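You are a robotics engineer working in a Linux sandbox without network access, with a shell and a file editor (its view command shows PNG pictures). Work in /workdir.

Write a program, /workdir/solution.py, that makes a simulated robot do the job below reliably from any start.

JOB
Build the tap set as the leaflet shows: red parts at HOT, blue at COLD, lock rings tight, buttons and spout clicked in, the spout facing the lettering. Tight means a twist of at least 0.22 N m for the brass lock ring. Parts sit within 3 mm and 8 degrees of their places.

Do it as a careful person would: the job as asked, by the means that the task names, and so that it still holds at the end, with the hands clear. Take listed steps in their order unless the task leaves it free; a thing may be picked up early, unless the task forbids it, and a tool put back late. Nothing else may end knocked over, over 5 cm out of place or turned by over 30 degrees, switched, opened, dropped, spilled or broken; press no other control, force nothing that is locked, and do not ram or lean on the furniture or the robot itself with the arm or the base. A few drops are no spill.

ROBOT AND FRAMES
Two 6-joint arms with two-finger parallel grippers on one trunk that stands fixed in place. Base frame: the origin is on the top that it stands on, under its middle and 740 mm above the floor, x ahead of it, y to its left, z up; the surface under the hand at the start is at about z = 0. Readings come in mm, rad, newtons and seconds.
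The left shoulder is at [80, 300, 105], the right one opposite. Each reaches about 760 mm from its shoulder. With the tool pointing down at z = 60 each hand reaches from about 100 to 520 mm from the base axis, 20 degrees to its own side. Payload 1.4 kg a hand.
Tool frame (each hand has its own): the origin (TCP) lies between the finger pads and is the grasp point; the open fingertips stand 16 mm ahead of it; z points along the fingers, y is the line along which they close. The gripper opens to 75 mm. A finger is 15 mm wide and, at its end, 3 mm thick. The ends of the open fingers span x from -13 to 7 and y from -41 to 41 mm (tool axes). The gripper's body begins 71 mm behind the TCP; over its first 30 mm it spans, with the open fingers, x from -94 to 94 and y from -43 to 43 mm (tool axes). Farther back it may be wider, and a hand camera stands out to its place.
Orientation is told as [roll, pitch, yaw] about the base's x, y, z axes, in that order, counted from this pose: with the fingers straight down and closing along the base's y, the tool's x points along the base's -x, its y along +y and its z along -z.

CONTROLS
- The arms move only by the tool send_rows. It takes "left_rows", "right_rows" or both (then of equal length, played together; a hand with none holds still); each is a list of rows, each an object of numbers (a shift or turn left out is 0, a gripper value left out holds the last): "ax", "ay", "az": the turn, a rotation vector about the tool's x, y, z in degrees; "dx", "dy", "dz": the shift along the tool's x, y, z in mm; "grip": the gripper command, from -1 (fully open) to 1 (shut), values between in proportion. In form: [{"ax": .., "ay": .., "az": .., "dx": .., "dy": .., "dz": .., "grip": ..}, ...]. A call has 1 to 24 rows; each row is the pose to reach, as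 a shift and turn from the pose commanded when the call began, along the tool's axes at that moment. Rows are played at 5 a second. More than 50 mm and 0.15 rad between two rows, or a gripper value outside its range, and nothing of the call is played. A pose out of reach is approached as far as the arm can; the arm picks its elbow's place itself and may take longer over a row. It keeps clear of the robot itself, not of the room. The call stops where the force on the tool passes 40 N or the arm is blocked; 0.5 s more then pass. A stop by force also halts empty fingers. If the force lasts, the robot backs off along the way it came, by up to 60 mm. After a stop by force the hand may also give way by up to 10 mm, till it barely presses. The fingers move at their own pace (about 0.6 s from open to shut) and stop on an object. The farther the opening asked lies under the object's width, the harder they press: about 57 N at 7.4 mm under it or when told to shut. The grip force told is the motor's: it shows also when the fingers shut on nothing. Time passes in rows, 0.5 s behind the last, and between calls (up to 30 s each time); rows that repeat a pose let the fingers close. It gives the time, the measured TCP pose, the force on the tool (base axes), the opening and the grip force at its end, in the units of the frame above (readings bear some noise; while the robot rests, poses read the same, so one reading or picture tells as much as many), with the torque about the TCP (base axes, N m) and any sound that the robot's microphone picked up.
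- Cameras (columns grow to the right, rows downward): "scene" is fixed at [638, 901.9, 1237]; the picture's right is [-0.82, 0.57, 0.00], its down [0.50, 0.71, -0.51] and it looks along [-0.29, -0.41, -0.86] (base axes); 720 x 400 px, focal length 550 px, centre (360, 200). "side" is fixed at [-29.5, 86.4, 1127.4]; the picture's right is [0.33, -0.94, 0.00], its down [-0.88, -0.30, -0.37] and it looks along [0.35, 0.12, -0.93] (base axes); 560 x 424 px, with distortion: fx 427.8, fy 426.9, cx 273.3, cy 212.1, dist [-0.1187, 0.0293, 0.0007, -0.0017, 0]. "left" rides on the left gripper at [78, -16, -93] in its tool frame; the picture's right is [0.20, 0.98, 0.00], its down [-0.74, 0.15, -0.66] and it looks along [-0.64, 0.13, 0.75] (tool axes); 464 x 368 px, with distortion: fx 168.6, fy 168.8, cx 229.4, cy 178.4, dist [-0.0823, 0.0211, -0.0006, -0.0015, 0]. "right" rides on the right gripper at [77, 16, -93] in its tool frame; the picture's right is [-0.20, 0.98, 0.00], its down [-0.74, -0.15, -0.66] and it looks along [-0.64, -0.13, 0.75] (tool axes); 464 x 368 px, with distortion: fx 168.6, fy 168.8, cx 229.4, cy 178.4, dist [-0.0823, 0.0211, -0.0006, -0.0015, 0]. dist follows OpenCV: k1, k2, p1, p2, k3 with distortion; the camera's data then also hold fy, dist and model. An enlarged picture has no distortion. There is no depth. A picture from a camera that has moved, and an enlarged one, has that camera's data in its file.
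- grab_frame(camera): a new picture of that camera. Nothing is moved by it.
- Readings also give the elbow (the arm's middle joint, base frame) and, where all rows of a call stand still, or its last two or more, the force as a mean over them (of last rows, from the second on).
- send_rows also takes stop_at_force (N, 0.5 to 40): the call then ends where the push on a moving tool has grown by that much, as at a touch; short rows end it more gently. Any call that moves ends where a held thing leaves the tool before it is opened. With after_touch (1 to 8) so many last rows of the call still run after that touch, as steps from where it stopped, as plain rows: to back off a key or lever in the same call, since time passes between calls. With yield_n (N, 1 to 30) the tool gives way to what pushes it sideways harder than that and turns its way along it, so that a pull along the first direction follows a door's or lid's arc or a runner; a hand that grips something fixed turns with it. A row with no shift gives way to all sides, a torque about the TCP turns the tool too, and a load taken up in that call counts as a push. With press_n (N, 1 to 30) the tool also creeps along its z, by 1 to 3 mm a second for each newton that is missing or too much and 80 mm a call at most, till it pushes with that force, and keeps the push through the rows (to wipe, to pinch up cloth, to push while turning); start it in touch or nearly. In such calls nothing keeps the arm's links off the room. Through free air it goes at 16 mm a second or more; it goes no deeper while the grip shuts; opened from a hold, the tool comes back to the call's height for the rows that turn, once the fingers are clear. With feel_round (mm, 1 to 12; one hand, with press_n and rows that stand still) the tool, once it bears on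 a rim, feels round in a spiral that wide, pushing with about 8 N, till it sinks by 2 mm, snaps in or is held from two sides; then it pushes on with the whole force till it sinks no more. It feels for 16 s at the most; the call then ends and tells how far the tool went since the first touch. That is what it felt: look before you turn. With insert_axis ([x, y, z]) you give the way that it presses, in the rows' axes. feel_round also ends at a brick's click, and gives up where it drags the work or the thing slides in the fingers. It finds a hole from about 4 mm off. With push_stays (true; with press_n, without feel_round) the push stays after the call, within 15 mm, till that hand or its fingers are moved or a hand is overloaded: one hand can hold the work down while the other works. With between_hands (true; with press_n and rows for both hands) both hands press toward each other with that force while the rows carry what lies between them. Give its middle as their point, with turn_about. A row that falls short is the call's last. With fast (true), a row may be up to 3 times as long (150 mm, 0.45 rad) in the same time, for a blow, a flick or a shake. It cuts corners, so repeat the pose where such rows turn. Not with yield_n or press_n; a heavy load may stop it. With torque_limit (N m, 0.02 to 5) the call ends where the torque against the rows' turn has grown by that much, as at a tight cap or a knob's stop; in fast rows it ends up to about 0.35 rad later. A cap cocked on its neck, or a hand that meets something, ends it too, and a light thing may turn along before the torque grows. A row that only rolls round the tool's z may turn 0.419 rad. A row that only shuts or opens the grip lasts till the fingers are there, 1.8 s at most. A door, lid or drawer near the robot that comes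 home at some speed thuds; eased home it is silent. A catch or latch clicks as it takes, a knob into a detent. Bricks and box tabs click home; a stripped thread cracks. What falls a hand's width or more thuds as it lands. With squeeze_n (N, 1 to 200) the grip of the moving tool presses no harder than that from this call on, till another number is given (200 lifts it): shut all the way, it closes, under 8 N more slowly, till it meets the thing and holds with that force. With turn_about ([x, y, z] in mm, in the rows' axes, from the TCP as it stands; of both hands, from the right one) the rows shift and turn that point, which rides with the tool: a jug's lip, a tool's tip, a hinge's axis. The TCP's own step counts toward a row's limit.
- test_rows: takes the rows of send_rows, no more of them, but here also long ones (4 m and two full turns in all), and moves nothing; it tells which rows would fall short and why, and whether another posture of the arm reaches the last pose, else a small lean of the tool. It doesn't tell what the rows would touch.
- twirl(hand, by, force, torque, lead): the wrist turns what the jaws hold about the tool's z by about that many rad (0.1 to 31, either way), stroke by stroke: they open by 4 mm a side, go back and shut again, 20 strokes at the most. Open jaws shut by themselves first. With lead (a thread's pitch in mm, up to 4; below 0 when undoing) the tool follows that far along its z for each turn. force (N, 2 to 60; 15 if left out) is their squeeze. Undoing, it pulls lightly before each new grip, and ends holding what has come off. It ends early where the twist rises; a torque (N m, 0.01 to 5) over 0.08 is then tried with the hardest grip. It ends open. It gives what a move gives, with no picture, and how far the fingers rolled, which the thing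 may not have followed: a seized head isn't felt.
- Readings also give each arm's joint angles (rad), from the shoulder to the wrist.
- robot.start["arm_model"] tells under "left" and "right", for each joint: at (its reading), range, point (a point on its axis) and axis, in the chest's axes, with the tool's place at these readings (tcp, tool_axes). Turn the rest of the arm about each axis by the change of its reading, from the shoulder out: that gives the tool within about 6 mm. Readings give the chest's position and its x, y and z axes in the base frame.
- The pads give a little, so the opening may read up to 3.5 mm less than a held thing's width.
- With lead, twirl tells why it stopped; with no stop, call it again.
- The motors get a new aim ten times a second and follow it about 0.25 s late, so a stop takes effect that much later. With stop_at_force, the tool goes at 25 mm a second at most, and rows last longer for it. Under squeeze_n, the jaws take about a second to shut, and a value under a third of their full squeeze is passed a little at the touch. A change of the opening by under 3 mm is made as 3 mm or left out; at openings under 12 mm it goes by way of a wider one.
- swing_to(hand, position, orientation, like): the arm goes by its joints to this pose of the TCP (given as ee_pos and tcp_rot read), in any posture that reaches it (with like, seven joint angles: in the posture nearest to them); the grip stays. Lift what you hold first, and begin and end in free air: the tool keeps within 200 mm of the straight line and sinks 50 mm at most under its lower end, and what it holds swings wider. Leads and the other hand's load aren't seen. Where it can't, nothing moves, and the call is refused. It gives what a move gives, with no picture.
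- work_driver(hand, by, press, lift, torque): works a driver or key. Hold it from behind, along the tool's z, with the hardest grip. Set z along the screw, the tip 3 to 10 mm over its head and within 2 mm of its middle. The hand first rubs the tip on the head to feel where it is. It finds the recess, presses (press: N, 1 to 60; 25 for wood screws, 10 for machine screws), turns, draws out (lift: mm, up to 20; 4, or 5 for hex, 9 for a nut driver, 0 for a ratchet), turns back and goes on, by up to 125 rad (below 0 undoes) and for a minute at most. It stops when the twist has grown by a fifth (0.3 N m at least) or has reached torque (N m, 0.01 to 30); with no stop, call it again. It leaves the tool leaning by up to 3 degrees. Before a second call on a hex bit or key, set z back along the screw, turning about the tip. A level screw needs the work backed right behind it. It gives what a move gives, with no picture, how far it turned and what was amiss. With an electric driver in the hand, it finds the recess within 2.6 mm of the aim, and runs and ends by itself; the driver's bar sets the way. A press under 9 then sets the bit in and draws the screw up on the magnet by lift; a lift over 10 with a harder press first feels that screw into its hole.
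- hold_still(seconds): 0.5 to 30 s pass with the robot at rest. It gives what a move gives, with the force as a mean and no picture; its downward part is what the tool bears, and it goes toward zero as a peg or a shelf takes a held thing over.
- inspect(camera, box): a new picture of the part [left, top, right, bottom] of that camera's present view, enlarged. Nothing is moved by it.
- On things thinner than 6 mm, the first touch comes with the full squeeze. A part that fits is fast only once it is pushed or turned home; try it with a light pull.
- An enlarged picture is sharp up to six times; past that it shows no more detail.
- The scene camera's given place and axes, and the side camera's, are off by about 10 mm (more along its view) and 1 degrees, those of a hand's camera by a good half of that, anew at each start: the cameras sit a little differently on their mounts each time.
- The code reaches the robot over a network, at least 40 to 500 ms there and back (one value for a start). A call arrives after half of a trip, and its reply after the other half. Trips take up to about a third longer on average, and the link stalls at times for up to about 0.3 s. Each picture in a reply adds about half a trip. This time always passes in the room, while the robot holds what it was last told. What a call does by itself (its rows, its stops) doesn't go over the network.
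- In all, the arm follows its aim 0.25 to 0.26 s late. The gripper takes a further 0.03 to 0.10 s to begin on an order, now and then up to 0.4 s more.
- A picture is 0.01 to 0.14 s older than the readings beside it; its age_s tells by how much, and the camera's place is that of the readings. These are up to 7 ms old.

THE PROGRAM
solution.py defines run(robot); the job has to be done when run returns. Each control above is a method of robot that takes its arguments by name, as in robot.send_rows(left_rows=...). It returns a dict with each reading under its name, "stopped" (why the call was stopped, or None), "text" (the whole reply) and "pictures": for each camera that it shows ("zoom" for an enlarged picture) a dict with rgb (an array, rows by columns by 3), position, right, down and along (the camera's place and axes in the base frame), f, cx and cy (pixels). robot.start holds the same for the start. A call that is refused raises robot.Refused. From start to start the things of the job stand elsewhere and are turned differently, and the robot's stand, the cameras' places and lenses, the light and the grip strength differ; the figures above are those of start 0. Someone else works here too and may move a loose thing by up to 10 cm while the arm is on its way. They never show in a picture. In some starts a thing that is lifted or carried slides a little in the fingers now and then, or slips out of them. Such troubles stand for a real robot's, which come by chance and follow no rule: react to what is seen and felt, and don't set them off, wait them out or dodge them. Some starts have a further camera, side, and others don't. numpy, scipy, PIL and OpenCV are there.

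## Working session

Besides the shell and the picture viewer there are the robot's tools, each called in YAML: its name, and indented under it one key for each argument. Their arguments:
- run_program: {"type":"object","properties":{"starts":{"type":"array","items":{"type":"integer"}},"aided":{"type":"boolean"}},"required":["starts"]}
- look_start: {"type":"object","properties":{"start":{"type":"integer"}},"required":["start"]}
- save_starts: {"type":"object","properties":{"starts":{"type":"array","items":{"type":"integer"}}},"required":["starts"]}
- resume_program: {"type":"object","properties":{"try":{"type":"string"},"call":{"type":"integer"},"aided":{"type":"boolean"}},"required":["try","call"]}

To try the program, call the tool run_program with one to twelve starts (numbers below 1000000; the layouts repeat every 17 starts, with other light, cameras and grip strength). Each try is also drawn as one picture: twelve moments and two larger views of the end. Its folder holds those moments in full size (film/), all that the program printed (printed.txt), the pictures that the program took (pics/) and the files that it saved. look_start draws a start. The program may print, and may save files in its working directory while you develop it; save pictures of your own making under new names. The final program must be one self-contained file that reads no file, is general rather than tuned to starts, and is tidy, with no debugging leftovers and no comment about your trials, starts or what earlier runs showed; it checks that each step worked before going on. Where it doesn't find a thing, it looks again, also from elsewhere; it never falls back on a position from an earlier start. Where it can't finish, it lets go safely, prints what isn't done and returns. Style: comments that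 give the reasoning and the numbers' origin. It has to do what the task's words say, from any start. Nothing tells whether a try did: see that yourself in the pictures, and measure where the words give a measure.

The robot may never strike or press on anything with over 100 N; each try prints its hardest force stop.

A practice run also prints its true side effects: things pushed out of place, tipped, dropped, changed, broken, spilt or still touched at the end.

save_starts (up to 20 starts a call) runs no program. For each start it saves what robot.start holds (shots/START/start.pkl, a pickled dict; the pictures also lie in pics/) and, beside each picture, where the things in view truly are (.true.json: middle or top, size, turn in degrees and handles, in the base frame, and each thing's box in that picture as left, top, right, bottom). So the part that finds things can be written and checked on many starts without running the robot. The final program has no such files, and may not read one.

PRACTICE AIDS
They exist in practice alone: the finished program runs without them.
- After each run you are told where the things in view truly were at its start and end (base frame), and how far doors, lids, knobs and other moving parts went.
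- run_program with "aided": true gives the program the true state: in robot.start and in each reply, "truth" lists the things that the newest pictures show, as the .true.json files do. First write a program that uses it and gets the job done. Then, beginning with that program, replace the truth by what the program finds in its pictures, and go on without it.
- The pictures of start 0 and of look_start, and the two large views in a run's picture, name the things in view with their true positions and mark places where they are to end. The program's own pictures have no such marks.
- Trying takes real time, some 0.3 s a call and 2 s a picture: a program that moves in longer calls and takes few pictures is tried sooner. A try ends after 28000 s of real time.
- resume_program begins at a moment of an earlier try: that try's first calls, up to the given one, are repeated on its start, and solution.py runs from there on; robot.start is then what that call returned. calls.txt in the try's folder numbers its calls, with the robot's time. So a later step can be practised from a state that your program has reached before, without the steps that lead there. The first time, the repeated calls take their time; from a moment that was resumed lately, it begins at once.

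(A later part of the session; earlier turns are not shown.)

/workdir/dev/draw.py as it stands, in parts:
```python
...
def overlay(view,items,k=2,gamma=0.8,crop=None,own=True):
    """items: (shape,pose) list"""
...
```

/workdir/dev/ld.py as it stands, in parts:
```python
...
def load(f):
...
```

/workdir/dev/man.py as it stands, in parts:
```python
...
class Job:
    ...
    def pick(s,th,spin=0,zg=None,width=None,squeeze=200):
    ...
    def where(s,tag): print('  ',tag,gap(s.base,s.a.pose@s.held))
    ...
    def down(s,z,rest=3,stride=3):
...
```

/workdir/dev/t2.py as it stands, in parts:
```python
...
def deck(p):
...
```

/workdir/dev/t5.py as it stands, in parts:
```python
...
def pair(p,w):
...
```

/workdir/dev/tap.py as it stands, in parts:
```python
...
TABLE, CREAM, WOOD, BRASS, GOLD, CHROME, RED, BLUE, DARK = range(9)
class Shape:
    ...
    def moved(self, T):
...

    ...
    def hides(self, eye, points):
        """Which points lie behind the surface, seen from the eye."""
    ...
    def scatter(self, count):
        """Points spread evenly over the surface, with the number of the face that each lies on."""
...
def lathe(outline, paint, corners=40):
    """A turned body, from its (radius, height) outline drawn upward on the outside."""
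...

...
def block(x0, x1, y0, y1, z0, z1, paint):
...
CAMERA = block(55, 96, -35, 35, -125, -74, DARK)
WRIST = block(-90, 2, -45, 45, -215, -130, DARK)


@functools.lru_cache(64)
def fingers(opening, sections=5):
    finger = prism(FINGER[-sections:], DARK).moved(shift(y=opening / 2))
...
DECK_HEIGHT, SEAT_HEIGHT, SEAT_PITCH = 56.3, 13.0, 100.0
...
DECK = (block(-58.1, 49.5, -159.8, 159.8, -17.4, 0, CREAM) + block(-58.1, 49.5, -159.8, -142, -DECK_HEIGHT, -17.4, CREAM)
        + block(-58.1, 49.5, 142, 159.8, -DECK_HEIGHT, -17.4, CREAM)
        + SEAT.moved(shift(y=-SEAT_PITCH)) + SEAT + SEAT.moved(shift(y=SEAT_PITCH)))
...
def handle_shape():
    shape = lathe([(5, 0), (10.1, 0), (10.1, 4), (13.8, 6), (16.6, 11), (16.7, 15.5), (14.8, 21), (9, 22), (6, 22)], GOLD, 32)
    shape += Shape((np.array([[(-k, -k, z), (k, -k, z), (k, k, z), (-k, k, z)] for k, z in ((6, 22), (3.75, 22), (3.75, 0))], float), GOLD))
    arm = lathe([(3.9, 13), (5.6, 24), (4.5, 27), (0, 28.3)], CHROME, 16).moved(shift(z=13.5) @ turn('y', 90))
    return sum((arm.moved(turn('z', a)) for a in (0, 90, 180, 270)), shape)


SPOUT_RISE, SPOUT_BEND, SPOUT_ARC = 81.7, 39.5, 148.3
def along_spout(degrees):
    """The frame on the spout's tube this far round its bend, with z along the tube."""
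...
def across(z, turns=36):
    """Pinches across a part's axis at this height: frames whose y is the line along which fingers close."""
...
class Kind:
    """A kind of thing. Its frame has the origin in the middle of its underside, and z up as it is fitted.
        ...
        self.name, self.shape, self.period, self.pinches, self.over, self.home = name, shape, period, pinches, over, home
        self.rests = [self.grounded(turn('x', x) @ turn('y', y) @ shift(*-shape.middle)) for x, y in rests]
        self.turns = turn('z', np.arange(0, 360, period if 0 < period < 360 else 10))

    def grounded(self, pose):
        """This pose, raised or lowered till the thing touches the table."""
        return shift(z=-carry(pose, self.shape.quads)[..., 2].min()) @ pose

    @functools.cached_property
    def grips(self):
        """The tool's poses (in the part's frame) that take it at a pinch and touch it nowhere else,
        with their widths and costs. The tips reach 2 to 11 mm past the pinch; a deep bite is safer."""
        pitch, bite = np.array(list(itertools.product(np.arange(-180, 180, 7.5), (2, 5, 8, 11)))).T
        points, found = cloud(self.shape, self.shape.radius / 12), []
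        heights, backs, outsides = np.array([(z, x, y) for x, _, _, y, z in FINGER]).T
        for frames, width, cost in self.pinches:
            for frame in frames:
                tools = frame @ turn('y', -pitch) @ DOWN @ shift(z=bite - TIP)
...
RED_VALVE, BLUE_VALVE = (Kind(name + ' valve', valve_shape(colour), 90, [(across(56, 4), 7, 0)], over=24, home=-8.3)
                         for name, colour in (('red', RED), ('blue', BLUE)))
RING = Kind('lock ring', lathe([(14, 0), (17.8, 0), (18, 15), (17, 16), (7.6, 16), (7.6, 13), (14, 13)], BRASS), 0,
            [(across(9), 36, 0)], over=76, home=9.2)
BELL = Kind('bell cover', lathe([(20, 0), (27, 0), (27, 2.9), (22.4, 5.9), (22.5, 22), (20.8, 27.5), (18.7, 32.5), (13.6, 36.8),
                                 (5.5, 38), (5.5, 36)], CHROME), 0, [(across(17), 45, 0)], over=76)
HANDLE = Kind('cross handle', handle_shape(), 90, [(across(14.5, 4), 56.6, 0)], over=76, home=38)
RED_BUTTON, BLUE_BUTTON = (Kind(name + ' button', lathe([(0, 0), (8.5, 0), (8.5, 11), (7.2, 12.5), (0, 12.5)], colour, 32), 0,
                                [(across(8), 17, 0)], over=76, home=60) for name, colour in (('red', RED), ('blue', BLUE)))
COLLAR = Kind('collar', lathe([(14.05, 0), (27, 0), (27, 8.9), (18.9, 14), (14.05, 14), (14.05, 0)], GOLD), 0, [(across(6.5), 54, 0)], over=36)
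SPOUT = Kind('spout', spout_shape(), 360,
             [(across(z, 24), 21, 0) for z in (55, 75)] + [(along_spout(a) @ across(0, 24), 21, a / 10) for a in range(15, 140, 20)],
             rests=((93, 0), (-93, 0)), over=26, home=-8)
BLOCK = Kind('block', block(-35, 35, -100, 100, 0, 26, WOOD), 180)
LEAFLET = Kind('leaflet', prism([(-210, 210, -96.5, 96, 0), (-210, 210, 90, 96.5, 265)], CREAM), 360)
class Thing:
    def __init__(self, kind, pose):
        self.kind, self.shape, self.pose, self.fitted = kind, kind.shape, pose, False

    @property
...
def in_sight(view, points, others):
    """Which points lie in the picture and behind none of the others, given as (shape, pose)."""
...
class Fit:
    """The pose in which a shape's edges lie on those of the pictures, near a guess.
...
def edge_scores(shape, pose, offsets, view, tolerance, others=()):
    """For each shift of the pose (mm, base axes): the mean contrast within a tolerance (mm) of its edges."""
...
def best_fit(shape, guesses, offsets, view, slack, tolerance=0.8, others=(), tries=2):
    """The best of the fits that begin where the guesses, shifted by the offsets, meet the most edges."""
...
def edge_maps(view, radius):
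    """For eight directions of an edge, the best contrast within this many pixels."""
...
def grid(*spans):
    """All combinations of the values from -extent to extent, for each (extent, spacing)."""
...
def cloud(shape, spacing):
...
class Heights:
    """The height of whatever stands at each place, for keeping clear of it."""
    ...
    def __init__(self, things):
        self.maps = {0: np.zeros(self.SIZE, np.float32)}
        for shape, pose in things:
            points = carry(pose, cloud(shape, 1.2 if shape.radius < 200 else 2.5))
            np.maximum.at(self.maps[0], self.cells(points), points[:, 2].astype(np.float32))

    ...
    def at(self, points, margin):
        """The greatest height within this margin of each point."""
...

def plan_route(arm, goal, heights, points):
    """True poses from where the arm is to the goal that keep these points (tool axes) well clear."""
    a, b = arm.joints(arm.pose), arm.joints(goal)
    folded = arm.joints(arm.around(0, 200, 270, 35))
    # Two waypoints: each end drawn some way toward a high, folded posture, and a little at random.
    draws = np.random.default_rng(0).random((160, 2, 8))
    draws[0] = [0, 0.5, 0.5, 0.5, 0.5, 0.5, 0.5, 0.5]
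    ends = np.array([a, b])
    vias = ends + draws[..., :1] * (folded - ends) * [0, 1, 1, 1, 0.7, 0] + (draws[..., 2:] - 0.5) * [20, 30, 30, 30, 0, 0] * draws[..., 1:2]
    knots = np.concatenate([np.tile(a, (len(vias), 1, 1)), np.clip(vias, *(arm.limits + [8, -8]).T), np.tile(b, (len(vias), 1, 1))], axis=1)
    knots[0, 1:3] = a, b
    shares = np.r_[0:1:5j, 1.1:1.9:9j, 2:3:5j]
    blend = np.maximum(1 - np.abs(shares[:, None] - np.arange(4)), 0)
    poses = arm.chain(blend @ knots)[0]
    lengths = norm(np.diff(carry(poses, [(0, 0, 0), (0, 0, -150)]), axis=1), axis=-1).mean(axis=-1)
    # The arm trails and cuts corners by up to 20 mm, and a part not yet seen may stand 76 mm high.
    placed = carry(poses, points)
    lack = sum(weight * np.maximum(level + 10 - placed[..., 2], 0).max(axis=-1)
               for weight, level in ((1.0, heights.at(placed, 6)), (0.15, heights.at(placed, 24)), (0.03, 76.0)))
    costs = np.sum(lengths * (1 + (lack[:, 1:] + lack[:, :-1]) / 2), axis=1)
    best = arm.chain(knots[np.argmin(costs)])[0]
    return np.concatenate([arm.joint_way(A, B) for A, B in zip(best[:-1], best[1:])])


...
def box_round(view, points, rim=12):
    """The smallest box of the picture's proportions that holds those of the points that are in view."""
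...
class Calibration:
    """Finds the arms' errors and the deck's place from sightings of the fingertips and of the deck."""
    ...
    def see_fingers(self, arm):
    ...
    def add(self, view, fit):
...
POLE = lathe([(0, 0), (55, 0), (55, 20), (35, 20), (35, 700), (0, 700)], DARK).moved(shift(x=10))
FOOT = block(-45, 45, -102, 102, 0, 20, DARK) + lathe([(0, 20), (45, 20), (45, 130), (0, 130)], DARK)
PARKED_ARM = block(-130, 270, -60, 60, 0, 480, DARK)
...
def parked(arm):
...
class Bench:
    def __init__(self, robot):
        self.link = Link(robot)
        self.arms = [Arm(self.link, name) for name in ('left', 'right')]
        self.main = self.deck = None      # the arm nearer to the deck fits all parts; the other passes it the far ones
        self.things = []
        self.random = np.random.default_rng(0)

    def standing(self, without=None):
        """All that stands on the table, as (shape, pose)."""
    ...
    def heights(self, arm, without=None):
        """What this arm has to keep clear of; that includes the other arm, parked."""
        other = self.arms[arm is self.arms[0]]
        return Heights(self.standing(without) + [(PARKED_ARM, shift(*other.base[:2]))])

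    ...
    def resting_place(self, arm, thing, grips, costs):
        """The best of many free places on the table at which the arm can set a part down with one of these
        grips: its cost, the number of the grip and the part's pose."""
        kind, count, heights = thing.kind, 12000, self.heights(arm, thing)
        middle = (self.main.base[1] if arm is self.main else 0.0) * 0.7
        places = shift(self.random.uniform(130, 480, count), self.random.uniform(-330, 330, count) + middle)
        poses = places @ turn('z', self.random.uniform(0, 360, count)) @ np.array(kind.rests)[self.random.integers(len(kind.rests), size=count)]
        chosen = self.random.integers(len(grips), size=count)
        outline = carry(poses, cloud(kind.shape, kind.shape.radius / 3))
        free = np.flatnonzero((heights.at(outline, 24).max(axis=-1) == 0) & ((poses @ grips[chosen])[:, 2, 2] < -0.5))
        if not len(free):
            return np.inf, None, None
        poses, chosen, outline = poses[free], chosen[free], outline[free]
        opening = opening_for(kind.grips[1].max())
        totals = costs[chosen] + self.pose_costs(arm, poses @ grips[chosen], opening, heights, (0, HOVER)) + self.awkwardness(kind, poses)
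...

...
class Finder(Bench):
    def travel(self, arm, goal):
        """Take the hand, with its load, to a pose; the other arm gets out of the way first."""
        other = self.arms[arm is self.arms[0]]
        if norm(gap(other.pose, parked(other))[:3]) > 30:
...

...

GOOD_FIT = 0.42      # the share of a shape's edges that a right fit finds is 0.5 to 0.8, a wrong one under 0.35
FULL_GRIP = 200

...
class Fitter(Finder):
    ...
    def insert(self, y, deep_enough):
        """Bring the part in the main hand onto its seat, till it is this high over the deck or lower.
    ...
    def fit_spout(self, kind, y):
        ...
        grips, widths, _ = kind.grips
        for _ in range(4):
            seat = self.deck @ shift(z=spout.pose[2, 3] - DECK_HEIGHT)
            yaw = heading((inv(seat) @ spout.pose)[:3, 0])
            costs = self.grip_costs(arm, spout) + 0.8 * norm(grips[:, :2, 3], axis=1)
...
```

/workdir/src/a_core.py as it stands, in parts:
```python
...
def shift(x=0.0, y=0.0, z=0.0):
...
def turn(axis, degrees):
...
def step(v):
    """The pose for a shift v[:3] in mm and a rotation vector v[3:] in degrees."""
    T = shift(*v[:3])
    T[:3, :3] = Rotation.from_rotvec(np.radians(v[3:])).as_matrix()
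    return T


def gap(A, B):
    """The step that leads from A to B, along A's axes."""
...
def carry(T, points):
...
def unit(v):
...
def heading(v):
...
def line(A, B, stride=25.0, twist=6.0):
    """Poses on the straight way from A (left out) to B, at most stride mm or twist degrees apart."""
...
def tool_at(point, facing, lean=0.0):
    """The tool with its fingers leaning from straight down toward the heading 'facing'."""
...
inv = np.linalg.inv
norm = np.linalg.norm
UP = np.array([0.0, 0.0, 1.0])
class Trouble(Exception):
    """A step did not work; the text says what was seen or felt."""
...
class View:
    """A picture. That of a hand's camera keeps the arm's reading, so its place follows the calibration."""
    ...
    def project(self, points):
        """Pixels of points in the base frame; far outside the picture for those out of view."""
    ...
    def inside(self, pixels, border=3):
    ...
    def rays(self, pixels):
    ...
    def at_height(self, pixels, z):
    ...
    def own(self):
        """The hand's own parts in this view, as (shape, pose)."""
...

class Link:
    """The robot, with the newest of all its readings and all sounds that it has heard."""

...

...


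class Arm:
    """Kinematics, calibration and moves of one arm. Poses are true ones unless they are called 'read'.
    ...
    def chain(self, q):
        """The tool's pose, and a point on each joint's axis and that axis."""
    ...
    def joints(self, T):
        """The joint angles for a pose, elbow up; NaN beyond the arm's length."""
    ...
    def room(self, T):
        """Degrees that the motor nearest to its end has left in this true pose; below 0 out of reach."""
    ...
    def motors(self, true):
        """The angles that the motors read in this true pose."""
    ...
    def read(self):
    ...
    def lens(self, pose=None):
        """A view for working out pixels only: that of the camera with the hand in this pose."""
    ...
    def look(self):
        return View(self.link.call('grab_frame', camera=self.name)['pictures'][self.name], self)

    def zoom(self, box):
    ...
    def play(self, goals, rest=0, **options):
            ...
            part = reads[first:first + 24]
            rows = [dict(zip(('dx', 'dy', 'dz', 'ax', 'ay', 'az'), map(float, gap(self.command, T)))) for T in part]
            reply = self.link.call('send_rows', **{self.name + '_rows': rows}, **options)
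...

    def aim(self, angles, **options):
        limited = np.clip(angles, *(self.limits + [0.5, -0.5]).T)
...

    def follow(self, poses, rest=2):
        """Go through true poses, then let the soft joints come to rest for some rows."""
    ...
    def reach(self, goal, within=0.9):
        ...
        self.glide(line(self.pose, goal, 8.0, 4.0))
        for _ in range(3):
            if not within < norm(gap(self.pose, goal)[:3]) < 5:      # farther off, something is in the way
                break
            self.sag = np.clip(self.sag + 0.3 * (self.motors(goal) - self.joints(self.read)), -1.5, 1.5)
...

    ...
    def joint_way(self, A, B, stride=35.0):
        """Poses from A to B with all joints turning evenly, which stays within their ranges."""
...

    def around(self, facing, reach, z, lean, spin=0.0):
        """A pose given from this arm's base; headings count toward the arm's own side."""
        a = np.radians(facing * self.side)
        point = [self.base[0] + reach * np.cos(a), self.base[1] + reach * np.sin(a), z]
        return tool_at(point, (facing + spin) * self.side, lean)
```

View /workdir/view/a.png

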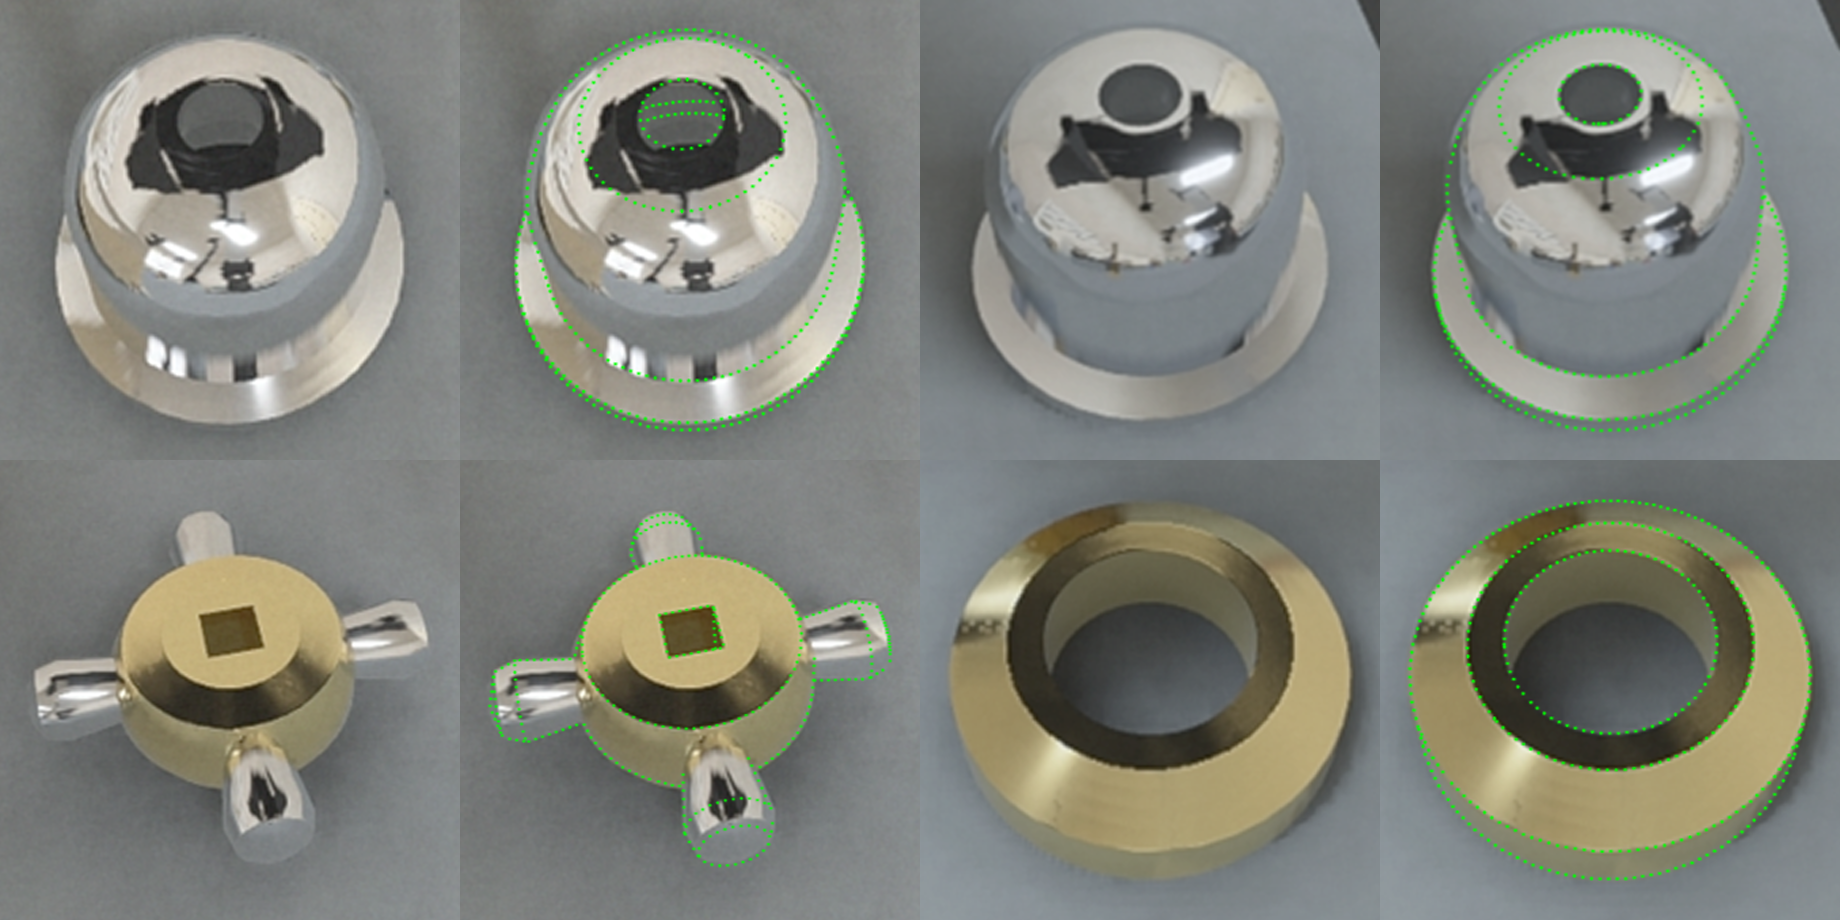

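```bash
cd /workdir && python3 - <<'E'
def sub(f,a,b,n=1):
    s=open(f).read(); assert s.count(a)>=1,(f,a); open(f,'w').write(s.replace(a,b) if n==0 else s.replace(a,b,n))
A='src/a_core.py'
sub(A,'''    T = shift(*v[:3])
    T[:3, :3] = Rotation.from_rotvec(np.radians(v[3:])).as_matrix()
    return T''','''    v = np.asarray(v, float)
    T = shift(v[..., 0], v[..., 1], v[..., 2])
    T[..., :3, :3] = Rotation.from_rotvec(v[..., 3:].reshape(-1, 3), degrees=True).as_matrix().reshape(v.shape[:-1] + (3, 3))
    return T''')
sub(A,'''        for _ in range(3):
            if not within < norm(gap(self.pose, goal)[:3]) < 5:      # farther off, something is in the way
                break''','''        for _ in range(4):
            if not within < norm(gap(self.pose, goal)[:3]) < 10:      # farther off, something is in the way
                break''')
sub(A,'''    def aim(self, angles''','''    def allows(self, poses):
        """Whether the robot would let the hand go through these true poses; it knows its own body best."""
        rows = [as_row(gap(self.command, T)) for T in self.chain(self.motors(np.asarray(poses)))[0]]
        reply = self.link.robot.test_rows(**{self.name + '_rows': rows})
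        print(reply)
        return 'body' not in reply['text']

    def aim(self, angles''')
sub(A,"rows = [dict(zip(('dx', 'dy', 'dz', 'ax', 'ay', 'az'), map(float, gap(self.command, T)))) for T in part]","rows = [as_row(gap(self.command, T)) for T in part]")
sub(A,'''class Link:''','''def as_row(values):
    return dict(zip(('dx', 'dy', 'dz', 'ax', 'ay', 'az'), map(float, values)))


class Link:''')
sub(A,'''        point = [self.base[0] + reach * np.cos(a), self.base[1] + reach * np.sin(a), z]
        return tool_at(point, (facing + spin) * self.side, lean)''','''        point = np.stack([self.base[0] + reach * np.cos(a), self.base[1] + reach * np.sin(a), z + 0 * a], axis=-1)
        return tool_at(point, facing * self.side, lean) @ turn('z', roll)

    def limbs(self):
        """The upper arm and the forearm, as (shape, pose)."""
        _, points, axes = self.chain(self.joints(self.read))
        ways = unit(points[2:4] - points[1:3])
        frames = shift(*points[1:3].T)
        frames[:, :3, :3] = np.stack([np.cross(axes[1:3], ways), axes[1:3], ways], axis=-1)
        return [(LIMB, frame) for frame in frames]''')
sub(A,'lean, spin=0.0)','lean, roll=0.0)')
sub(A,'''        return View(self.link.call('grab_frame\'''','''        return View(self.link.call('grab_frame\'''')
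T='src/b_things.py'
sub(T,"WRIST = block(-90, 2, -45, 45, -215, -130, DARK)","WRIST = block(-90, 2, -45, 45, -215, -130, DARK)\nLIMB = lathe([(0, -50), (55, -50), (55, 300), (0, 300)], DARK, 12)")
sub(T,"lathe([(5, 0), (10.1, 0), (10.1, 4), (13.8, 6), (16.6, 11), (16.7, 15.5), (14.8, 21), (9, 22), (6, 22)], GOLD, 32)","lathe([(5, 0), (10.1, 0), (10.1, 5), (13.8, 7.3), (16.6, 12.3), (16.7, 16.8), (14.8, 22.1), (9, 22.6), (6, 22.6)], GOLD, 32)")
sub(T,"((6, 22), (3.75, 22), (3.75, 0))","((6, 22.6), (3.75, 22.6), (3.75, 0), (6, 0))")
sub(T,"moved(shift(z=13.5) @ turn('y', 90))","moved(shift(z=14.8) @ turn('y', 90))")
sub(T,"[(across(14.5, 4), 56.6, 0)]","[(across(15.5, 4), 56.6, 0)]")
sub(T,"lathe([(14, 0), (17.8, 0), (18, 15), (17, 16), (7.6, 16), (7.6, 13), (14, 13)], BRASS)","lathe([(16, 0), (17.8, 0), (18, 15), (17, 16), (7.6, 16), (7.6, 13), (14, 13), (14, 0), (16, 0)], BRASS)")
sub(T,"""lathe([(20, 0), (27, 0), (27, 2.9), (22.4, 5.9), (22.5, 22), (20.8, 27.5), (18.7, 32.5), (13.6, 36.8),
                                 (5.5, 38), (5.5, 36)], CHROME)""","""lathe([(23, 0), (27, 0), (27, 2.9), (22.4, 5.9), (22.5, 22), (20.8, 27.5), (18.7, 32.3), (16.4, 35), (13.4, 36.7),
                                 (5.5, 38), (5.5, 35.5), (12, 34.5), (15, 32.8), (17, 30.5), (19.5, 24), (20, 0), (23, 0)], CHROME)""")
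sub(T,"lathe([(14.05, 0), (27, 0), (27, 8.9), (18.9, 14), (14.05, 14), (14.05, 0)], GOLD)","lathe([(20, 0), (27, 0), (27, 8.9), (18.9, 14), (14.05, 14), (14.05, 0), (20, 0)], GOLD)")
sub(T,"self.kind, self.shape, self.pose, self.fitted = kind, kind.shape, pose, False","self.kind, self.shape, self.pose, self.fitted = kind, kind.shape, pose, False\n        self.bad_grips = []      # (arm, pose of the tool) that were refused or did not work")
R='src/e_room.py'
sub(R,'''@functools.lru_cache(64)
def hand_cloud''','''def dense(shape, pose):
    return carry(pose, cloud(shape, 1.2 if shape.radius < 180 else 2.5))


@functools.lru_cache(64)
def hand_cloud''')
sub(R,"points = carry(pose, cloud(shape, 1.2 if shape.radius < 200 else 2.5))","points = dense(shape, pose)")
sub(R,'''def plan_route''','''class Cover:
    """What the known things hide in a view, in cells of 0.01 rad, with a rim of one cell for their errors."""

    def __init__(self, view, things):
        self.view, self.cell = view, view.focal[0] / 100
        self.depth = np.full((view.size[::-1] / self.cell).astype(int) + 1, 1e4, np.float32)
        points = np.vstack([dense(*thing) for thing in things])
        pixels = view.project(points)
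        seen = view.inside(pixels, 0)
        np.minimum.at(self.depth, self.cells(pixels[seen]), norm(points[seen] - view.eye, axis=1).astype(np.float32))
        self.depth = cv2.erode(self.depth, np.ones((3, 3)))

    def cells(self, pixels):
        index = (np.clip(pixels, 0, self.view.size - 1) / self.cell).astype(int)
        return index[..., 1], index[..., 0]

    def shows(self, points, pixels):
        return self.view.inside(pixels) & (norm(points - self.view.eye, axis=-1) < self.depth[self.cells(pixels)] + 12)


def plan_route''')
G='src/g_bench.py'
sub(G,"lathe([(0, 20), (45, 20), (45, 130), (0, 130)], DARK)","lathe([(0, 20), (48, 20), (48, 150), (0, 150)], DARK)")
E
cat > src/d_colour.py <<'E'
# ----------------------------------------------------------------------------------------------
# Colours
# ----------------------------------------------------------------------------------------------

def tones(view):
    """Warmth (red against blue), greenness and lightness of each pixel. As logarithms, shade has no
    effect on the first two."""
    if not hasattr(view, 'tones'):
        r, g, b = np.moveaxis(np.log(cv2.GaussianBlur(view.rgb.astype(np.float32), (0, 0), 0.8) + 8), -1, 0)
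        view.tones = np.stack([r - b, g - (r + b) / 2, (r + g + b) / 3], axis=-1)
    return view.tones


def coloured(view, material):
    """The pixels that may show this material. Warmth and greenness are about 1.0 and -0.4 for red, -0.8
    and -0.1 for blue, 0.8 and 0.2 for brass, 0.4 and 0.14 for gold, and near 0 for the table and chrome."""
    warm, green, _ = np.moveaxis(tones(view), -1, 0)
    if material == RED:
        return (warm > 0.35) & (green < -0.14)
    if material == BLUE:
        return warm < -0.45
    if material in (BRASS, GOLD):
        return (warm > 0.22) & (green > 0.12 * warm)
    return (warm > 0.3) & (np.abs(green) < 0.15) if material == WOOD else np.abs(warm) < 0.35


def colours_match(view, shape, pose, others):
    """The share of the right colour on that one of the shape's materials in sight which has the least."""
    points, faces = shape.scatter(900)
    eye, materials = carry(inv(pose), view.eye), shape.materials[faces]
    seen = (np.sum(unit(eye - points) * shape.normals[faces], axis=1) > 0.3) & ~shape.hides(eye, points)
    points = carry(pose, points)
    seen &= in_sight(view, points, others)
    column, row = np.round(view.project(points)).astype(int).T
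    picks = [(m, seen & (materials == m)) for m in set(materials)]
    return min(coloured(view, m)[row[pick], column[pick]].sum() / (pick.sum() + 1) for m, pick in picks)


def blobs(view, mask, z):
    """The patches of a mask: their middles (base frame) if they lie at height z, and their widths in mm."""
    count, labels, stats, middles = cv2.connectedComponentsWithStats(mask.astype(np.uint8))
    keep = (stats[:, cv2.CC_STAT_AREA] >= 6) & (np.arange(count) > 0)
    if not keep.any():
        return np.zeros((0, 3)), np.zeros(0)
    places = view.at_height(middles[keep], z)
    depth = (places - view.eye) @ view.pose[:3, 2]
    # Toward the picture's rim a pixel covers less of a thing than at its centre.
    areas = stats[keep, cv2.CC_STAT_AREA] * (depth / view.focal[0]) ** 2 * depth / norm(places - view.eye, axis=1)
    return places, np.sqrt(areas * 4 / np.pi)
E
cat > src/f_search.py <<'E'
# ----------------------------------------------------------------------------------------------
# Telling things in pictures
# ----------------------------------------------------------------------------------------------

GOOD_FIT = 0.42      # the share of a shape's edges that a right fit finds is 0.5 to 0.8, a wrong one under 0.35
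RANDOM = np.random.default_rng(0)


def climb(score, poses, about, spread):
    """The best poses, best first, that random steps lead to from these. The steps turn about a point of the
    shape and shrink from the given spread; score(poses, size) is told their size, from 1 down."""
    scores = score(poses, 1.0)
    for kept, size in ((400, 1.0), (300, 0.8), (150, 0.6), (80, 0.45), (40, 0.3), (20, 0.2), (10, 0.12)):
        steps = RANDOM.normal(size=(kept, 6000 // kept, 6)) * spread * size
        steps[:, 0] = 0
        tried = poses[np.argsort(-scores)[:kept], None] @ shift(*about) @ step(steps) @ shift(*-np.array(about))
        scores = score(tried.reshape(-1, 4, 4), size).reshape(kept, -1)
        poses, scores = tried[np.arange(kept), scores.argmax(axis=1)], scores.max(axis=1)
    return poses[np.argsort(-scores)]


def look_up(view, image, pixels, *layer):
    column, row = np.moveaxis(np.clip(np.round(pixels), 0, view.size - 1).astype(int), -1, 0)
    return image[(*layer, row, column)]


def deck_guesses(view):
    """Poses of the deck for any three brass patches that stand evenly in a row."""
    places, widths = blobs(view, coloured(view, BRASS) & (tones(view)[..., 0] > 0.6), DECK_HEIGHT + 7)
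    places = places[(widths > 16) & (widths < 42) & (norm(places - view.eye, axis=1) < 600)]
    for (a, b), c, half in itertools.product(itertools.combinations(places, 2), places, (90, 270)):
        if abs(norm(a - b) - 2 * SEAT_PITCH) < 40 and norm(c - (a + b) / 2) < 12:
            yield shift(*((a + b + c) / 3 - 7 * UP)) @ turn('z', heading(b - a) + half)


def find_leaflet(covers, deck):
    """The leaflet stands behind the deck and is much lighter than the table: its pose and that contrast,
    from pairs of points just inside and outside its foot and the lower parts of its sides."""
    x, slope = np.linspace(-195, 195, 14), np.array([0, 0.575, 0.818])
    pairs = [((u, -96.5, 0) + 9 * slope, (u, -106, 0)) for u in x]
    pairs += [((side * 201, -96.5, 0) + up * slope, (side * 219, -96.5, 0) + up * slope) for side in (-1, 1) for up in (15, 30, 45, 60, 75, 90)]

    def score(poses, size):
        points, total = carry(poses, np.reshape(pairs, (-1, 3))), 0
        for cover in covers:
            pixels = cover.view.project(points)
            light, seen = look_up(cover.view, tones(cover.view)[..., 2], pixels), cover.shows(points, pixels)
            total += np.mean(np.clip(light[:, ::2] - light[:, 1::2], -0.3, 0.3) * seen[:, ::2] * seen[:, 1::2], axis=1)
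        return total / len(covers)

    x, y, yaw = RANDOM.uniform([140, -450, -130], [480, 450, -50], (30000, 3)).T
    best = climb(score, shift(deck[0, 3] + x, deck[1, 3] + y) @ turn('z', yaw), (0, -96.5, 0), [25, 5, 0, 0, 0, 2.5])[0]
    return best, score(best[None], 0)[0]


def spout_score(cover):
    """A score for many poses of the spout at once: edges along both sides of its tube, gold at both ends."""
    view = cover.view
    frames = np.concatenate([shift(z=[5, 14, 34, 47, 60, 73]), along_spout(np.arange(5, 145, 19)), along_spout(SPOUT_ARC) @ shift(z=[4, 10])])
    radii, ends = np.r_[8.9, 8.9, [10.5] * 12, 12, 12][:, None], [0, 1, -2, -1]
    gold = coloured(view, GOLD).astype(np.float32)

    def score(poses, size):
        points = carry(poses, frames[:, :3, 3])
        scale = view.scale(np.median(points[:, 8], axis=0))
        aside = radii * unit(np.cross(frames[:, :3, 2] @ np.swapaxes(poses[:, :3, :3], 1, 2), points - view.eye))
        one, other = view.project(points + aside), view.project(points - aside)
        sectors, middles = np.round(heading(one - other) / 22.5).astype(int) % 8, (one + other) / 2
        maps, seen = edge_maps(view, int(min(3.5 * size * scale + 0.5, 12))), cover.shows(points, middles)
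        a, b = look_up(view, maps, one, sectors), look_up(view, maps, other, sectors)
        edges = np.where(seen, (a + b + np.minimum(a, b)) / 3, 0.2).mean(axis=1)
        colour = np.where(seen, look_up(view, cv2.GaussianBlur(gold, (0, 0), (2 + 3 * size) * scale), middles), 0.3)
        sunk = np.maximum(radii.T - 3 - points[..., 2], 0).max(axis=1)      # nothing reaches into the table
        return edges + 0.4 * colour[:, ends].mean(axis=1) - 0.3 * colour[:, 3:-3].mean(axis=1) - 0.02 * sunk

    return score, frames[:, :3, 3]


def find_spout(cover, ray, others):
    """The best fit of the spout with some part of its tube on this ray: lying, leaning or standing."""
    view, count = cover.view, 24000
    score, line_points = spout_score(cover)
    lying = np.arange(count) % 4 > 0
    tilts = RANDOM.normal(size=(2, count)) * np.where(lying, 14, 3)
    poses = turn('z', RANDOM.uniform(0, 360, count)) @ turn('x', tilts[0] + lying * RANDOM.choice([-90, 90], count))
    poses = turn('y', tilts[1]) @ poses
    points = carry(poses, line_points)
    anchors = points[np.arange(count), RANDOM.integers(len(line_points), size=count)]
    heights = anchors[:, 2] - points[..., 2].min(axis=1) + 9 + RANDOM.exponential(5, count)
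    places = view.eye + ray * ((heights - view.eye[2]) / ray[2])[:, None]
    return polish_spout(view, climb(score, shift(*(places - anchors).T) @ poses, SPOUT.shape.middle, [4, 6, 4, 6, 4, 6]), others)


def polish_spout(view, poses, others):
    slack = [4, 4, 4, 4, 4, 4]
    return max((Fit(SPOUT.shape, pose, [view], slack, (2, 1.2, 0.7, 0.4), others) for pose in poses[:3]), key=lambda fit: fit.quality)


def find_resting(kind, rest, view, ray, level, others, span=21.0):
    """The best fit of a thing that rests in this way on a surface, with its middle near this ray."""
    place = view.eye + ray * (level + carry(rest, kind.shape.middle)[2] - view.eye[2]) / ray[2]
    period = kind.period if abs(rest[2, 2]) > 0.99 else 360
    guesses = shift(*place[:2], level) @ turn('z', np.arange(0, period or 1, 6 if kind is BLOCK else 10)) @ rest
    stride = span / 14
    tilt = 1.0 if rest[2, 2] > 0.99 else 4.0
    return best_fit(kind.shape, guesses, grid((span, stride), (span, stride), (0, 1)), view, [3, 3, 3, tilt, tilt, 5], 0.8 * stride, others)
E
cat > src/h_find.py <<'E'
# ----------------------------------------------------------------------------------------------
# Finding things
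# ----------------------------------------------------------------------------------------------

COUNTS = {BLOCK: 1, SPOUT: 1, RED_VALVE: 1, BLUE_VALVE: 1, RING: 2, BELL: 2, HANDLE: 2, RED_BUTTON: 1, BLUE_BUTTON: 1, COLLAR: 1}


class Finder(Bench):

    def travel(self, arm, goal):
        """Take the hand, with its load, to a pose; the other arm gets out of the way first."""
        other = self.other(arm)
        if norm(gap(other.pose, parked(other))[:3]) > 30:
            self.route(other, parked(other))
        self.route(arm, goal)

    def route(self, arm, goal):
        points = hand_cloud(round(arm.opening))[::3]
        if arm.load:
            points = np.vstack([points, carry(arm.held, cloud(arm.load.shape, arm.load.shape.radius / 4))])
        arm.sag *= 0.5 ** (norm(gap(arm.pose, goal)[:3]) / 150)      # the sag differs from place to place
        arm.follow(plan_route(arm, goal, self.heights(arm), points), 3)

    # -- the beginning

    def begin(self):
        """Raise the hands, find the deck and the leaflet, and calibrate both arms on the deck."""
        calibration = Calibration(self.arms)
        for arm in self.arms:
            arm.follow(line(arm.pose, shift(z=45) @ arm.pose @ turn('y', -10)), 0)
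            for facing, lean in ((0, 30), (-20, 45), (-40, 20)):      # dark things behind the fingers can hide them
                arm.follow(arm.joint_way(arm.pose, arm.around(facing, 230, 230, lean)), 3)
                if calibration.see_fingers(arm):
                    break
            else:
                raise Trouble('the %s camera does not show its fingers' % arm.name)
        self.find_deck(calibration)
        self.main = min(self.arms, key=lambda arm: norm(arm.base - calibration.deck[:3, 3]))
        main, helper = self.main, self.other(self.main)
        self.route(helper, parked(helper))
        # These poses spread the joints over the range in which the work is done; the hand stays over the deck.
        for x, y, z, lean, spin, aside in ((-70, 0, 170, 25, 0, 0), (-40, -80, 125, 15, 35, 0), (-50, 80, 125, 15, -35, 10),
                                           (-90, 0, 115, 0, 0, -12), (-20, 0, 150, 30, -30, -15), (-20, 60, 140, 25, 40, 15),
                                           (-60, -60, 110, 8, -20, 15), (-10, 0, 110, 15, 0, 0)):
            point = carry(calibration.deck, [x, y, z])
            self.see_deck(calibration, main, tool_at(point, heading(point - main.base) + spin, lean) @ turn('x', aside))
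        self.see_leaflet()
        self.route(main, parked(main))
        facing = max(heading(self.deck[:3, 3] - helper.base) * helper.side, -60)
        for turned, reach, z, lean, roll in ((0, 280, 200, 25, 0), (15, 330, 190, 30, -30), (-8, 360, 185, 32, 30), (25, 250, 180, 15, -40)):
            self.see_deck(calibration, helper, helper.around(facing + turned, reach, z, lean, roll * helper.side))
        self.log('deck', self.deck[:3, 3], heading(self.deck[:3, 0]), *(arm.errors for arm in self.arms))

    def find_deck(self, calibration):
        for (facing, reach, z, lean), arm in itertools.product(((0, 230, 230, 30), (-25, 230, 230, 30), (0, 180, 180, 12), (-45, 200, 200, 20)), self.arms):
            arm.follow(arm.joint_way(arm.pose, arm.around(facing, reach, z, lean)), 3)
            view = arm.look()
            # Before the calibration, the camera's place is known to some 10 mm and 3 degrees.
            fits = [Fit(DECK, guess, [view], [10, 10, 10, 3, 3, 3], (5, 4, 3, 2, 1, 0.5, 0.3)) for guess in deck_guesses(view)]
            fits = [fit for fit in fits if fit.quality > 0.6 and fit.pose[0, 0] > 0]      # the lettering is on the near side
            arm.follow(arm.joint_way(arm.pose, parked(arm)), 0)
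            if fits:
                calibration.add(view, max(fits, key=lambda fit: fit.quality))
                self.deck = calibration.deck
                return
        raise Trouble('the deck is not found')

    def see_deck(self, calibration, arm, pose):
        """Add a sighting of the deck from this pose, each half of it in a picture of its own."""
        if arm.room(pose) < 3:
            return
        arm.follow(arm.joint_way(arm.pose, pose), 3)
        points = cloud(DECK, 10.0)
        halves = [carry(self.deck, points[side * points[:, 1] > -10]) for side in (1, -1)]
        views = [arm.zoom(box_round(arm.lens(), half)) for half in halves if arm.lens().inside(arm.lens().project(half)).any()]
        if views:
            # An arm's first sighting may be off by 4 degrees of its wrist, so it begins with a search.
            guess = self.deck
            if not any(sighting[0] is arm for sighting in calibration.sightings):
                offsets = grid((48, 3), (48, 3), (0, 1)) @ views[0].pose[:3, :3].T
                guess = shift(*offsets[sum(edge_scores(DECK, guess, offsets, view, 4.0, view.own()) for view in views).argmax()]) @ guess
            fit = Fit(DECK, guess, views, [5, 5, 5, 2, 2, 2], (4, 2, 1, 0.5, 0.3, 0.2))
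            self.note('deck', Thing(Kind('deck', DECK, 0), self.deck), views[0], fit)
            if fit.quality > GOOD_FIT:
                calibration.add(views[0], fit)
                self.deck = calibration.deck

    def see_leaflet(self):
        arm, covers = self.main, []
        for turned in (20, -20, 0, 40, -40):
            facing = heading(self.deck[:3, 3] - arm.base) * arm.side + turned
            arm.follow(arm.joint_way(arm.pose, arm.around(facing, 250, 220, 25)), 3)
            covers.append(self.cover(arm.look()))
            if len(covers) > 1:
                pose, contrast = find_leaflet(covers, self.deck)
                self.log('leaflet', pose[:3, 3], heading(pose[:3, 0]), contrast)
                if contrast > 0.15:
                    break
        self.things.append(Thing(LEAFLET, pose))

    # -- the search

    def cover(self, view, without=None):
        return Cover(view, self.standing(without) + view.own()[:1] + [limb for arm in self.arms for limb in arm.limbs()])

    def missing(self):
        return [kind for kind, count in COUNTS.items() if sum(thing.kind is kind for thing in self.things) < count]

    def within_reach(self, points):
        """The part of the table that is searched: round the main arm, and up to the other arm's foot."""
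        near = [norm(points[..., :2] - arm.base[:2], axis=-1) < 660 for arm in self.arms]
        return (near[0] | near[1]) & (points[..., 0] > -45) & (points[..., 1] * self.main.side > -345) & (points[..., 1] * self.main.side < 790)

    def search(self, looks, near=None):
        """Look round till nothing is missing, each time from where most is seen of what is least known.
        A thing that was lost is first looked for near its last place, and also on the deck and the block."""
        spots = grid((700, 30), (900, 30), (0, 1)) + 8 * UP
        spots = spots[self.within_reach(spots)]
        wanted = np.ones(len(spots)) if near is None else 0.02 + np.exp(-0.5 * (norm(spots - near, axis=1) / 90) ** 2)
        for _ in range(looks):
            if not self.missing():
                return
            _, arm, pose, seen = max((self.best_view(arm, spots, wanted) for arm in self.arms), key=lambda view: view[0])
            self.travel(arm, pose)
            self.scan(arm, [0.0] if near is None else [0.0, DECK_HEIGHT, BLOCK.shape.high[2]])
            wanted *= 1 - 0.8 * seen

    def best_view(self, arm, spots, wanted):
        """The gain of the best pose for looking at the wanted spots, the arm, that pose and how well it shows each."""
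        heights = self.heights(arm)
        # The helping arm is not swung outward, where the table ends. Unseen things may stand 140 mm high.
        poses = arm.around(*RANDOM.uniform([-70, 130, 150, 5, -110], [110 if arm is self.main else 5, 420, 300, 45, 110], (900, 5)).T)
        poses = poses[arm.room(poses) > 6]
        hands = carry(poses, hand_cloud(75)[::3])
        poses = poses[np.min(hands[..., 2] - np.maximum(heights.at(hands, 24) + 25, 155), axis=1) > 0]
        cameras = poses @ arm.mount
        x, y, z = np.moveaxis(carry(inv(cameras), spots), -1, 0)
        far = np.sqrt(x * x + y * y + z * z)
        seen = (np.abs(x) < 1.1 * z) & (y < -0.03 * z) & (y > -0.85 * z)      # the half of the picture that is free of the fingers
        seen = seen * np.clip((620 - far) / 250, 0, 1) * np.clip((cameras[:, 2, 3:] / far - 0.42) / 0.3, 0, 1)
        seen *= heights.shows(cameras[:, :3, 3], spots)
        gains = seen @ wanted * (1.0 if arm is self.main else 0.7)
        return gains.max(), arm, poses[gains.argmax()], seen[gains.argmax()]

    def scan(self, arm, levels):
        """Look closely at all that is neither known nor bare in this arm's view of the surfaces at these levels."""
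        view = arm.look()
        self.note('scan', view, None, None)
        pixels = np.moveaxis(np.indices(view.size[::-1])[::-1], 0, -1).astype(float)
        for level in levels:
            ground, known = view.at_height(pixels, level), None
            far = norm(ground - view.eye, axis=-1)
            bare = self.within_reach(ground) & (far < 2.3 * (view.eye[2] - level)) & (pixels[..., 1] < view.centre[1] + 25)
            for _ in range(16):
                if known != len(self.things):
                    known = len(self.things)
                    bare &= self.cover(view).shows(ground, pixels) & (np.abs(Heights(self.standing()).at(ground, 2) - level) < 3)
                if bare.sum() < 100 or not self.missing():
                    break
                if known == len(self.things) and _ == 0:
                    odd = oddities(view, bare)
                    if BLOCK in self.missing() and self.see_block(arm, view, bare):
                        continue
                strength = cv2.GaussianBlur(odd * bare, (0, 0), 3.0)
                row, column = np.unravel_index(strength.argmax(), strength.shape)
                if strength[row, column] < 0.2:
                    break
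                self.identify(arm, view, view.rays(pixels[row, column]), level)
                odd *= norm(ground - ground[row, column], axis=-1) > 28

    def see_block(self, arm, wide, bare):
        places, widths = blobs(wide, coloured(wide, WOOD) & bare, 20.0)
        if not len(widths) or widths.max() < 70:
            return False
        place = places[widths.argmax()]
        view = arm.zoom(box_round(wide, place + grid((115, 115), (115, 115), (0, 1)), 0))
        fit = find_resting(BLOCK, BLOCK.rests[0], view, unit(place - view.eye), 0.0, self.near(place), 42.0)
        return self.accept(view, [(BLOCK, fit)], 0.0)

    def near(self, place, without=None):
        return [(shape, pose) for shape, pose in self.standing(without) if norm(carry(pose, shape.middle) - place) < shape.radius + 150]

    def identify(self, arm, wide, ray, level):
        """Find out which of the missing things lies on this ray, if any."""
        place = wide.eye + ray * (level + 15 - wide.eye[2]) / ray[2]
        view, others = arm.zoom(box_round(wide, place + grid((45, 45), (45, 45), (30, 30)), 0)), self.near(place)
        self.note('seed', view, (ray, level, [k.name for k in self.missing()]), None)
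        close = np.zeros(view.size[::-1], np.uint8)
        cv2.circle(close, view.project(place).astype(int), int(42 * view.scale(place)), 1, -1)
        shown = {m for m in (RED, BLUE, BRASS, GOLD, CHROME) if np.sum(coloured(view, m) * close) > 15 * view.scale(place) ** 2}
        kinds = [kind for kind in self.missing() if kind is not SPOUT and shown >= set(kind.shape.materials)]
        if self.accept(view, [(kind, find_resting(kind, kind.rests[0], view, ray, level, others)) for kind in kinds], level):
            return
        if SPOUT in self.missing():
            whole = arm.zoom(box_round(wide, place + grid((115, 115), (115, 115), (15, 15)), 0))
            self.note('seedspout', whole, (ray, self.standing()), None)
            if self.accept(whole, [(SPOUT, find_spout(self.cover(whole), ray, others))], None):
                return
        self.accept(view, [(kind, find_resting(kind, rest, view, ray, level, others)) for kind in kinds for rest in kind.rests[1:]], level)

    def accept(self, view, fits, level):
        """Add the best of these (kind, fit) to the known things, if both its edges and its colours are right."""
        for kind, fit in sorted(fits, key=lambda pair: -pair[1].quality):
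            others = self.near(fit.pose[:3, 3])
            match = colours_match(view, kind.shape, fit.pose, others + view.own())
            self.note('try', Thing(kind, fit.pose), view, fit, match)
            if fit.quality > GOOD_FIT and match > 0.4:
                pose = fit.pose if level is None else kind.seen_resting(fit.pose, view.eye, level)
                self.things.append(Thing(kind, pose))
                self.log('FOUND', kind.name, self.things[-1].middle)
                return True
        return False

    def update(self, thing, seen):
        thing.pose = thing.kind.grounded(seen)

    def note(self, *values): pass

    def log(self, *values): pass


def oddities(view, bare):
    """From 0 to 1, how much each pixel differs from the bare surface round it. Chrome shows by its
    highlights only, and shadows, which are darker but keep their tint, do not count."""
    levels = tones(view) - np.median(tones(view)[bare], axis=0)
    levels[~bare] = 0
    around = cv2.medianBlur(np.clip(levels[..., 2] * 80 + 128, 0, 255).astype(np.uint8), 51) / 80 - 1.6
    odd = np.maximum(np.hypot(levels[..., 0], 1.5 * levels[..., 1]) - 0.15, levels[..., 2] - around - 0.12)
    return np.clip(odd / 0.2, 0, 1).astype(np.float32)
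E
python3 - <<'E'
def sub(f,a,b,n=1):
    s=open(f).read(); assert s.count(a)>=1,(f,a); open(f,'w').write(s.replace(a,b) if n==0 else s.replace(a,b,n))
sub('/workdir/src/i_work.py',"GOOD_FIT = 0.42      # the share of a shape's edges that a right fit finds is 0.5 to 0.8, a wrong one under 0.35\n","")
G='/workdir/src/g_bench.py'
sub(G,'''        self.random = np.random.default_rng(0)
''','''
    def other(self, arm):
        return self.arms[arm is self.arms[0]]
''')
sub(G,"self.random.","RANDOM.",0)
sub(G,'''        other = self.arms[arm is self.arms[0]]
        return Heights(self.standing(without) + [(PARKED_ARM, shift(*other.base[:2]))])''','''        return Heights(self.standing(without) + [(PARKED_ARM, shift(*self.other(arm).base[:2]))])''')
sub('/workdir/src/b_things.py','''    @functools.cached_property
    def grips''','''    def seen_resting(self, pose, eye, level):
        """This pose, moved along the line of sight, which a picture tells least, till it rests at this level."""
        way = carry(pose, self.shape.middle) - eye
        return shift(*way * (level + self.grounded(pose)[2, 3] - pose[2, 3]) / way[2]) @ pose

    @functools.cached_property
    def grips''')
E
cat > dev/devlog.py <<'E'
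import sys,pickle,time,traceback,copy; sys.path.insert(0,'/workdir/dev')
import draw
from tap import *
KIND={'red valve':RED_VALVE,'blue valve':BLUE_VALVE,'silver bell cover':BELL,'gold cross handle':HANDLE,'gold spout collar':COLLAR,'brass lock ring':RING,'red button':RED_BUTTON,'blue button':BLUE_BUTTON,'silver spout':SPOUT,'valve block':BLOCK,'tap set leaflet':LEAFLET}
LOG=open('log.txt','w',buffering=1)
def fmt(v): return np.array2string(np.array(v,float),precision=2,suppress_small=True,max_line_width=300) if isinstance(v,np.ndarray) or isinstance(v,list) and v and not isinstance(v[0],str) else '%.2f'%v if isinstance(v,(float,np.floating)) else str(v)
def pack(v): return dict(rgb=v.rgb,f=v.focal[0],fy=v.focal[1],cx=v.centre[0],cy=v.centre[1],dist=v.dist,position=v.pose[:3,3],right=v.pose[:3,0],down=v.pose[:3,1],along=v.pose[:3,2],hand=v.hand,opening=v.opening,arm=v.arm.name)
class Dev:
    n=0
    def log(s,*v): print('%4.0f'%s.link.readings['clock'],*map(fmt,v),file=LOG)
    def note(s,tag,thing,view,fit,*more):
        Dev.n+=1; D=dict(tag=tag,deck=s.deck,things=[(t.kind.name,t.pose) for t in s.things])
        if fit is None:
            D.update(view=pack(thing),more=view if tag=='seed' else view and view[:1]); s.log('#%d'%Dev.n,tag,thing.arm.name,thing.eye.round(),'cpu %.0f'%time.process_time())
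        else:
            ref=view.hand@view.arm.held if tag=='held' else thing.pose
            s.log('#%d'%Dev.n,tag,thing.kind.name,fit.quality,*more,fit.pose[:3,3].round() if tag=='try' else gap(ref,fit.pose),*([(inv(view.hand)@fit.pose)[:3,3]] if tag=='held' else []))
            D.update(view=pack(view),name=thing.kind.name,pose=fit.pose,guess=ref,q=fit.quality,more=more)
            cv2.imwrite(f'{Dev.n:03d}_{tag}.jpg',draw.overlay(view,[(thing.shape,fit.pose)],k=1)[::-1,::-1])
        pickle.dump(D,open(f'{Dev.n:03d}.pkl','wb'))
_call=Link.call
def call(self,control,**kw):
    r=_call(self,control,**kw)
    if control not in ('inspect','grab_frame'):
        odd={k:v for k,v in r.items() if (not k.startswith(('left','right','chest','clock','text','pictures','truth','stopped in')) or 'reach' in k) and v is not None}
        if odd: print('%4.0f'%r.get('clock',0),'>>',control,str(odd)[:400],file=LOG)
    return r
Link.call=call
MOV=open('moves.txt','w',buffering=1)
_play=Arm.play
def play(self,goals,rest=0,**o):
    want=goals[-1]
    try: _play(self,goals,rest,**o)
    finally:
        R=self.link.readings
        print('%4.0f'%R['clock'],self.name[0],sys._getframe(2).f_code.co_name,sys._getframe(3).f_code.co_name,len(goals),'at',fmt(self.pose[:3,3].round(1)),'q',fmt(self.joints(self.read).round()),'cmd-read',fmt(self.joints(want)-self.joints(self.read)),'F',fmt(R[self.name+'_ft_force']),file=MOV)
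Arm.play=play
def guarded(f):
    def g(robot):
        try: f(robot)
        except BaseException: traceback.print_exc(file=LOG); print('CRASH')
    return g
E
cat > solution.py <<'E'
import sys; sys.path.insert(0,'/workdir/dev')
from devlog import *
class J(Dev,Fitter): pass
@guarded
def run(robot):
    j=J(robot); j.begin(); j.search(14)
    j.log('END',[k.name for k in j.missing()],time.process_time())
    pickle.dump((j.deck,[(t.kind.name,t.pose) for t in j.things]),open('found.pkl','wb'))
    a=j.main; j.travel(a,parked(a))
    print(a.allows([a.around(0,136,28,-22)@shift(z=-45),a.around(0,136,28,-22),a.around(0,100,28,-30)]), a.allows([a.around(0,236,80,0)]))
E
python3 dev/build.py && python3 -c "
import sys; sys.path.insert(0,'dev'); import tap"
```

```text
(no output)
```

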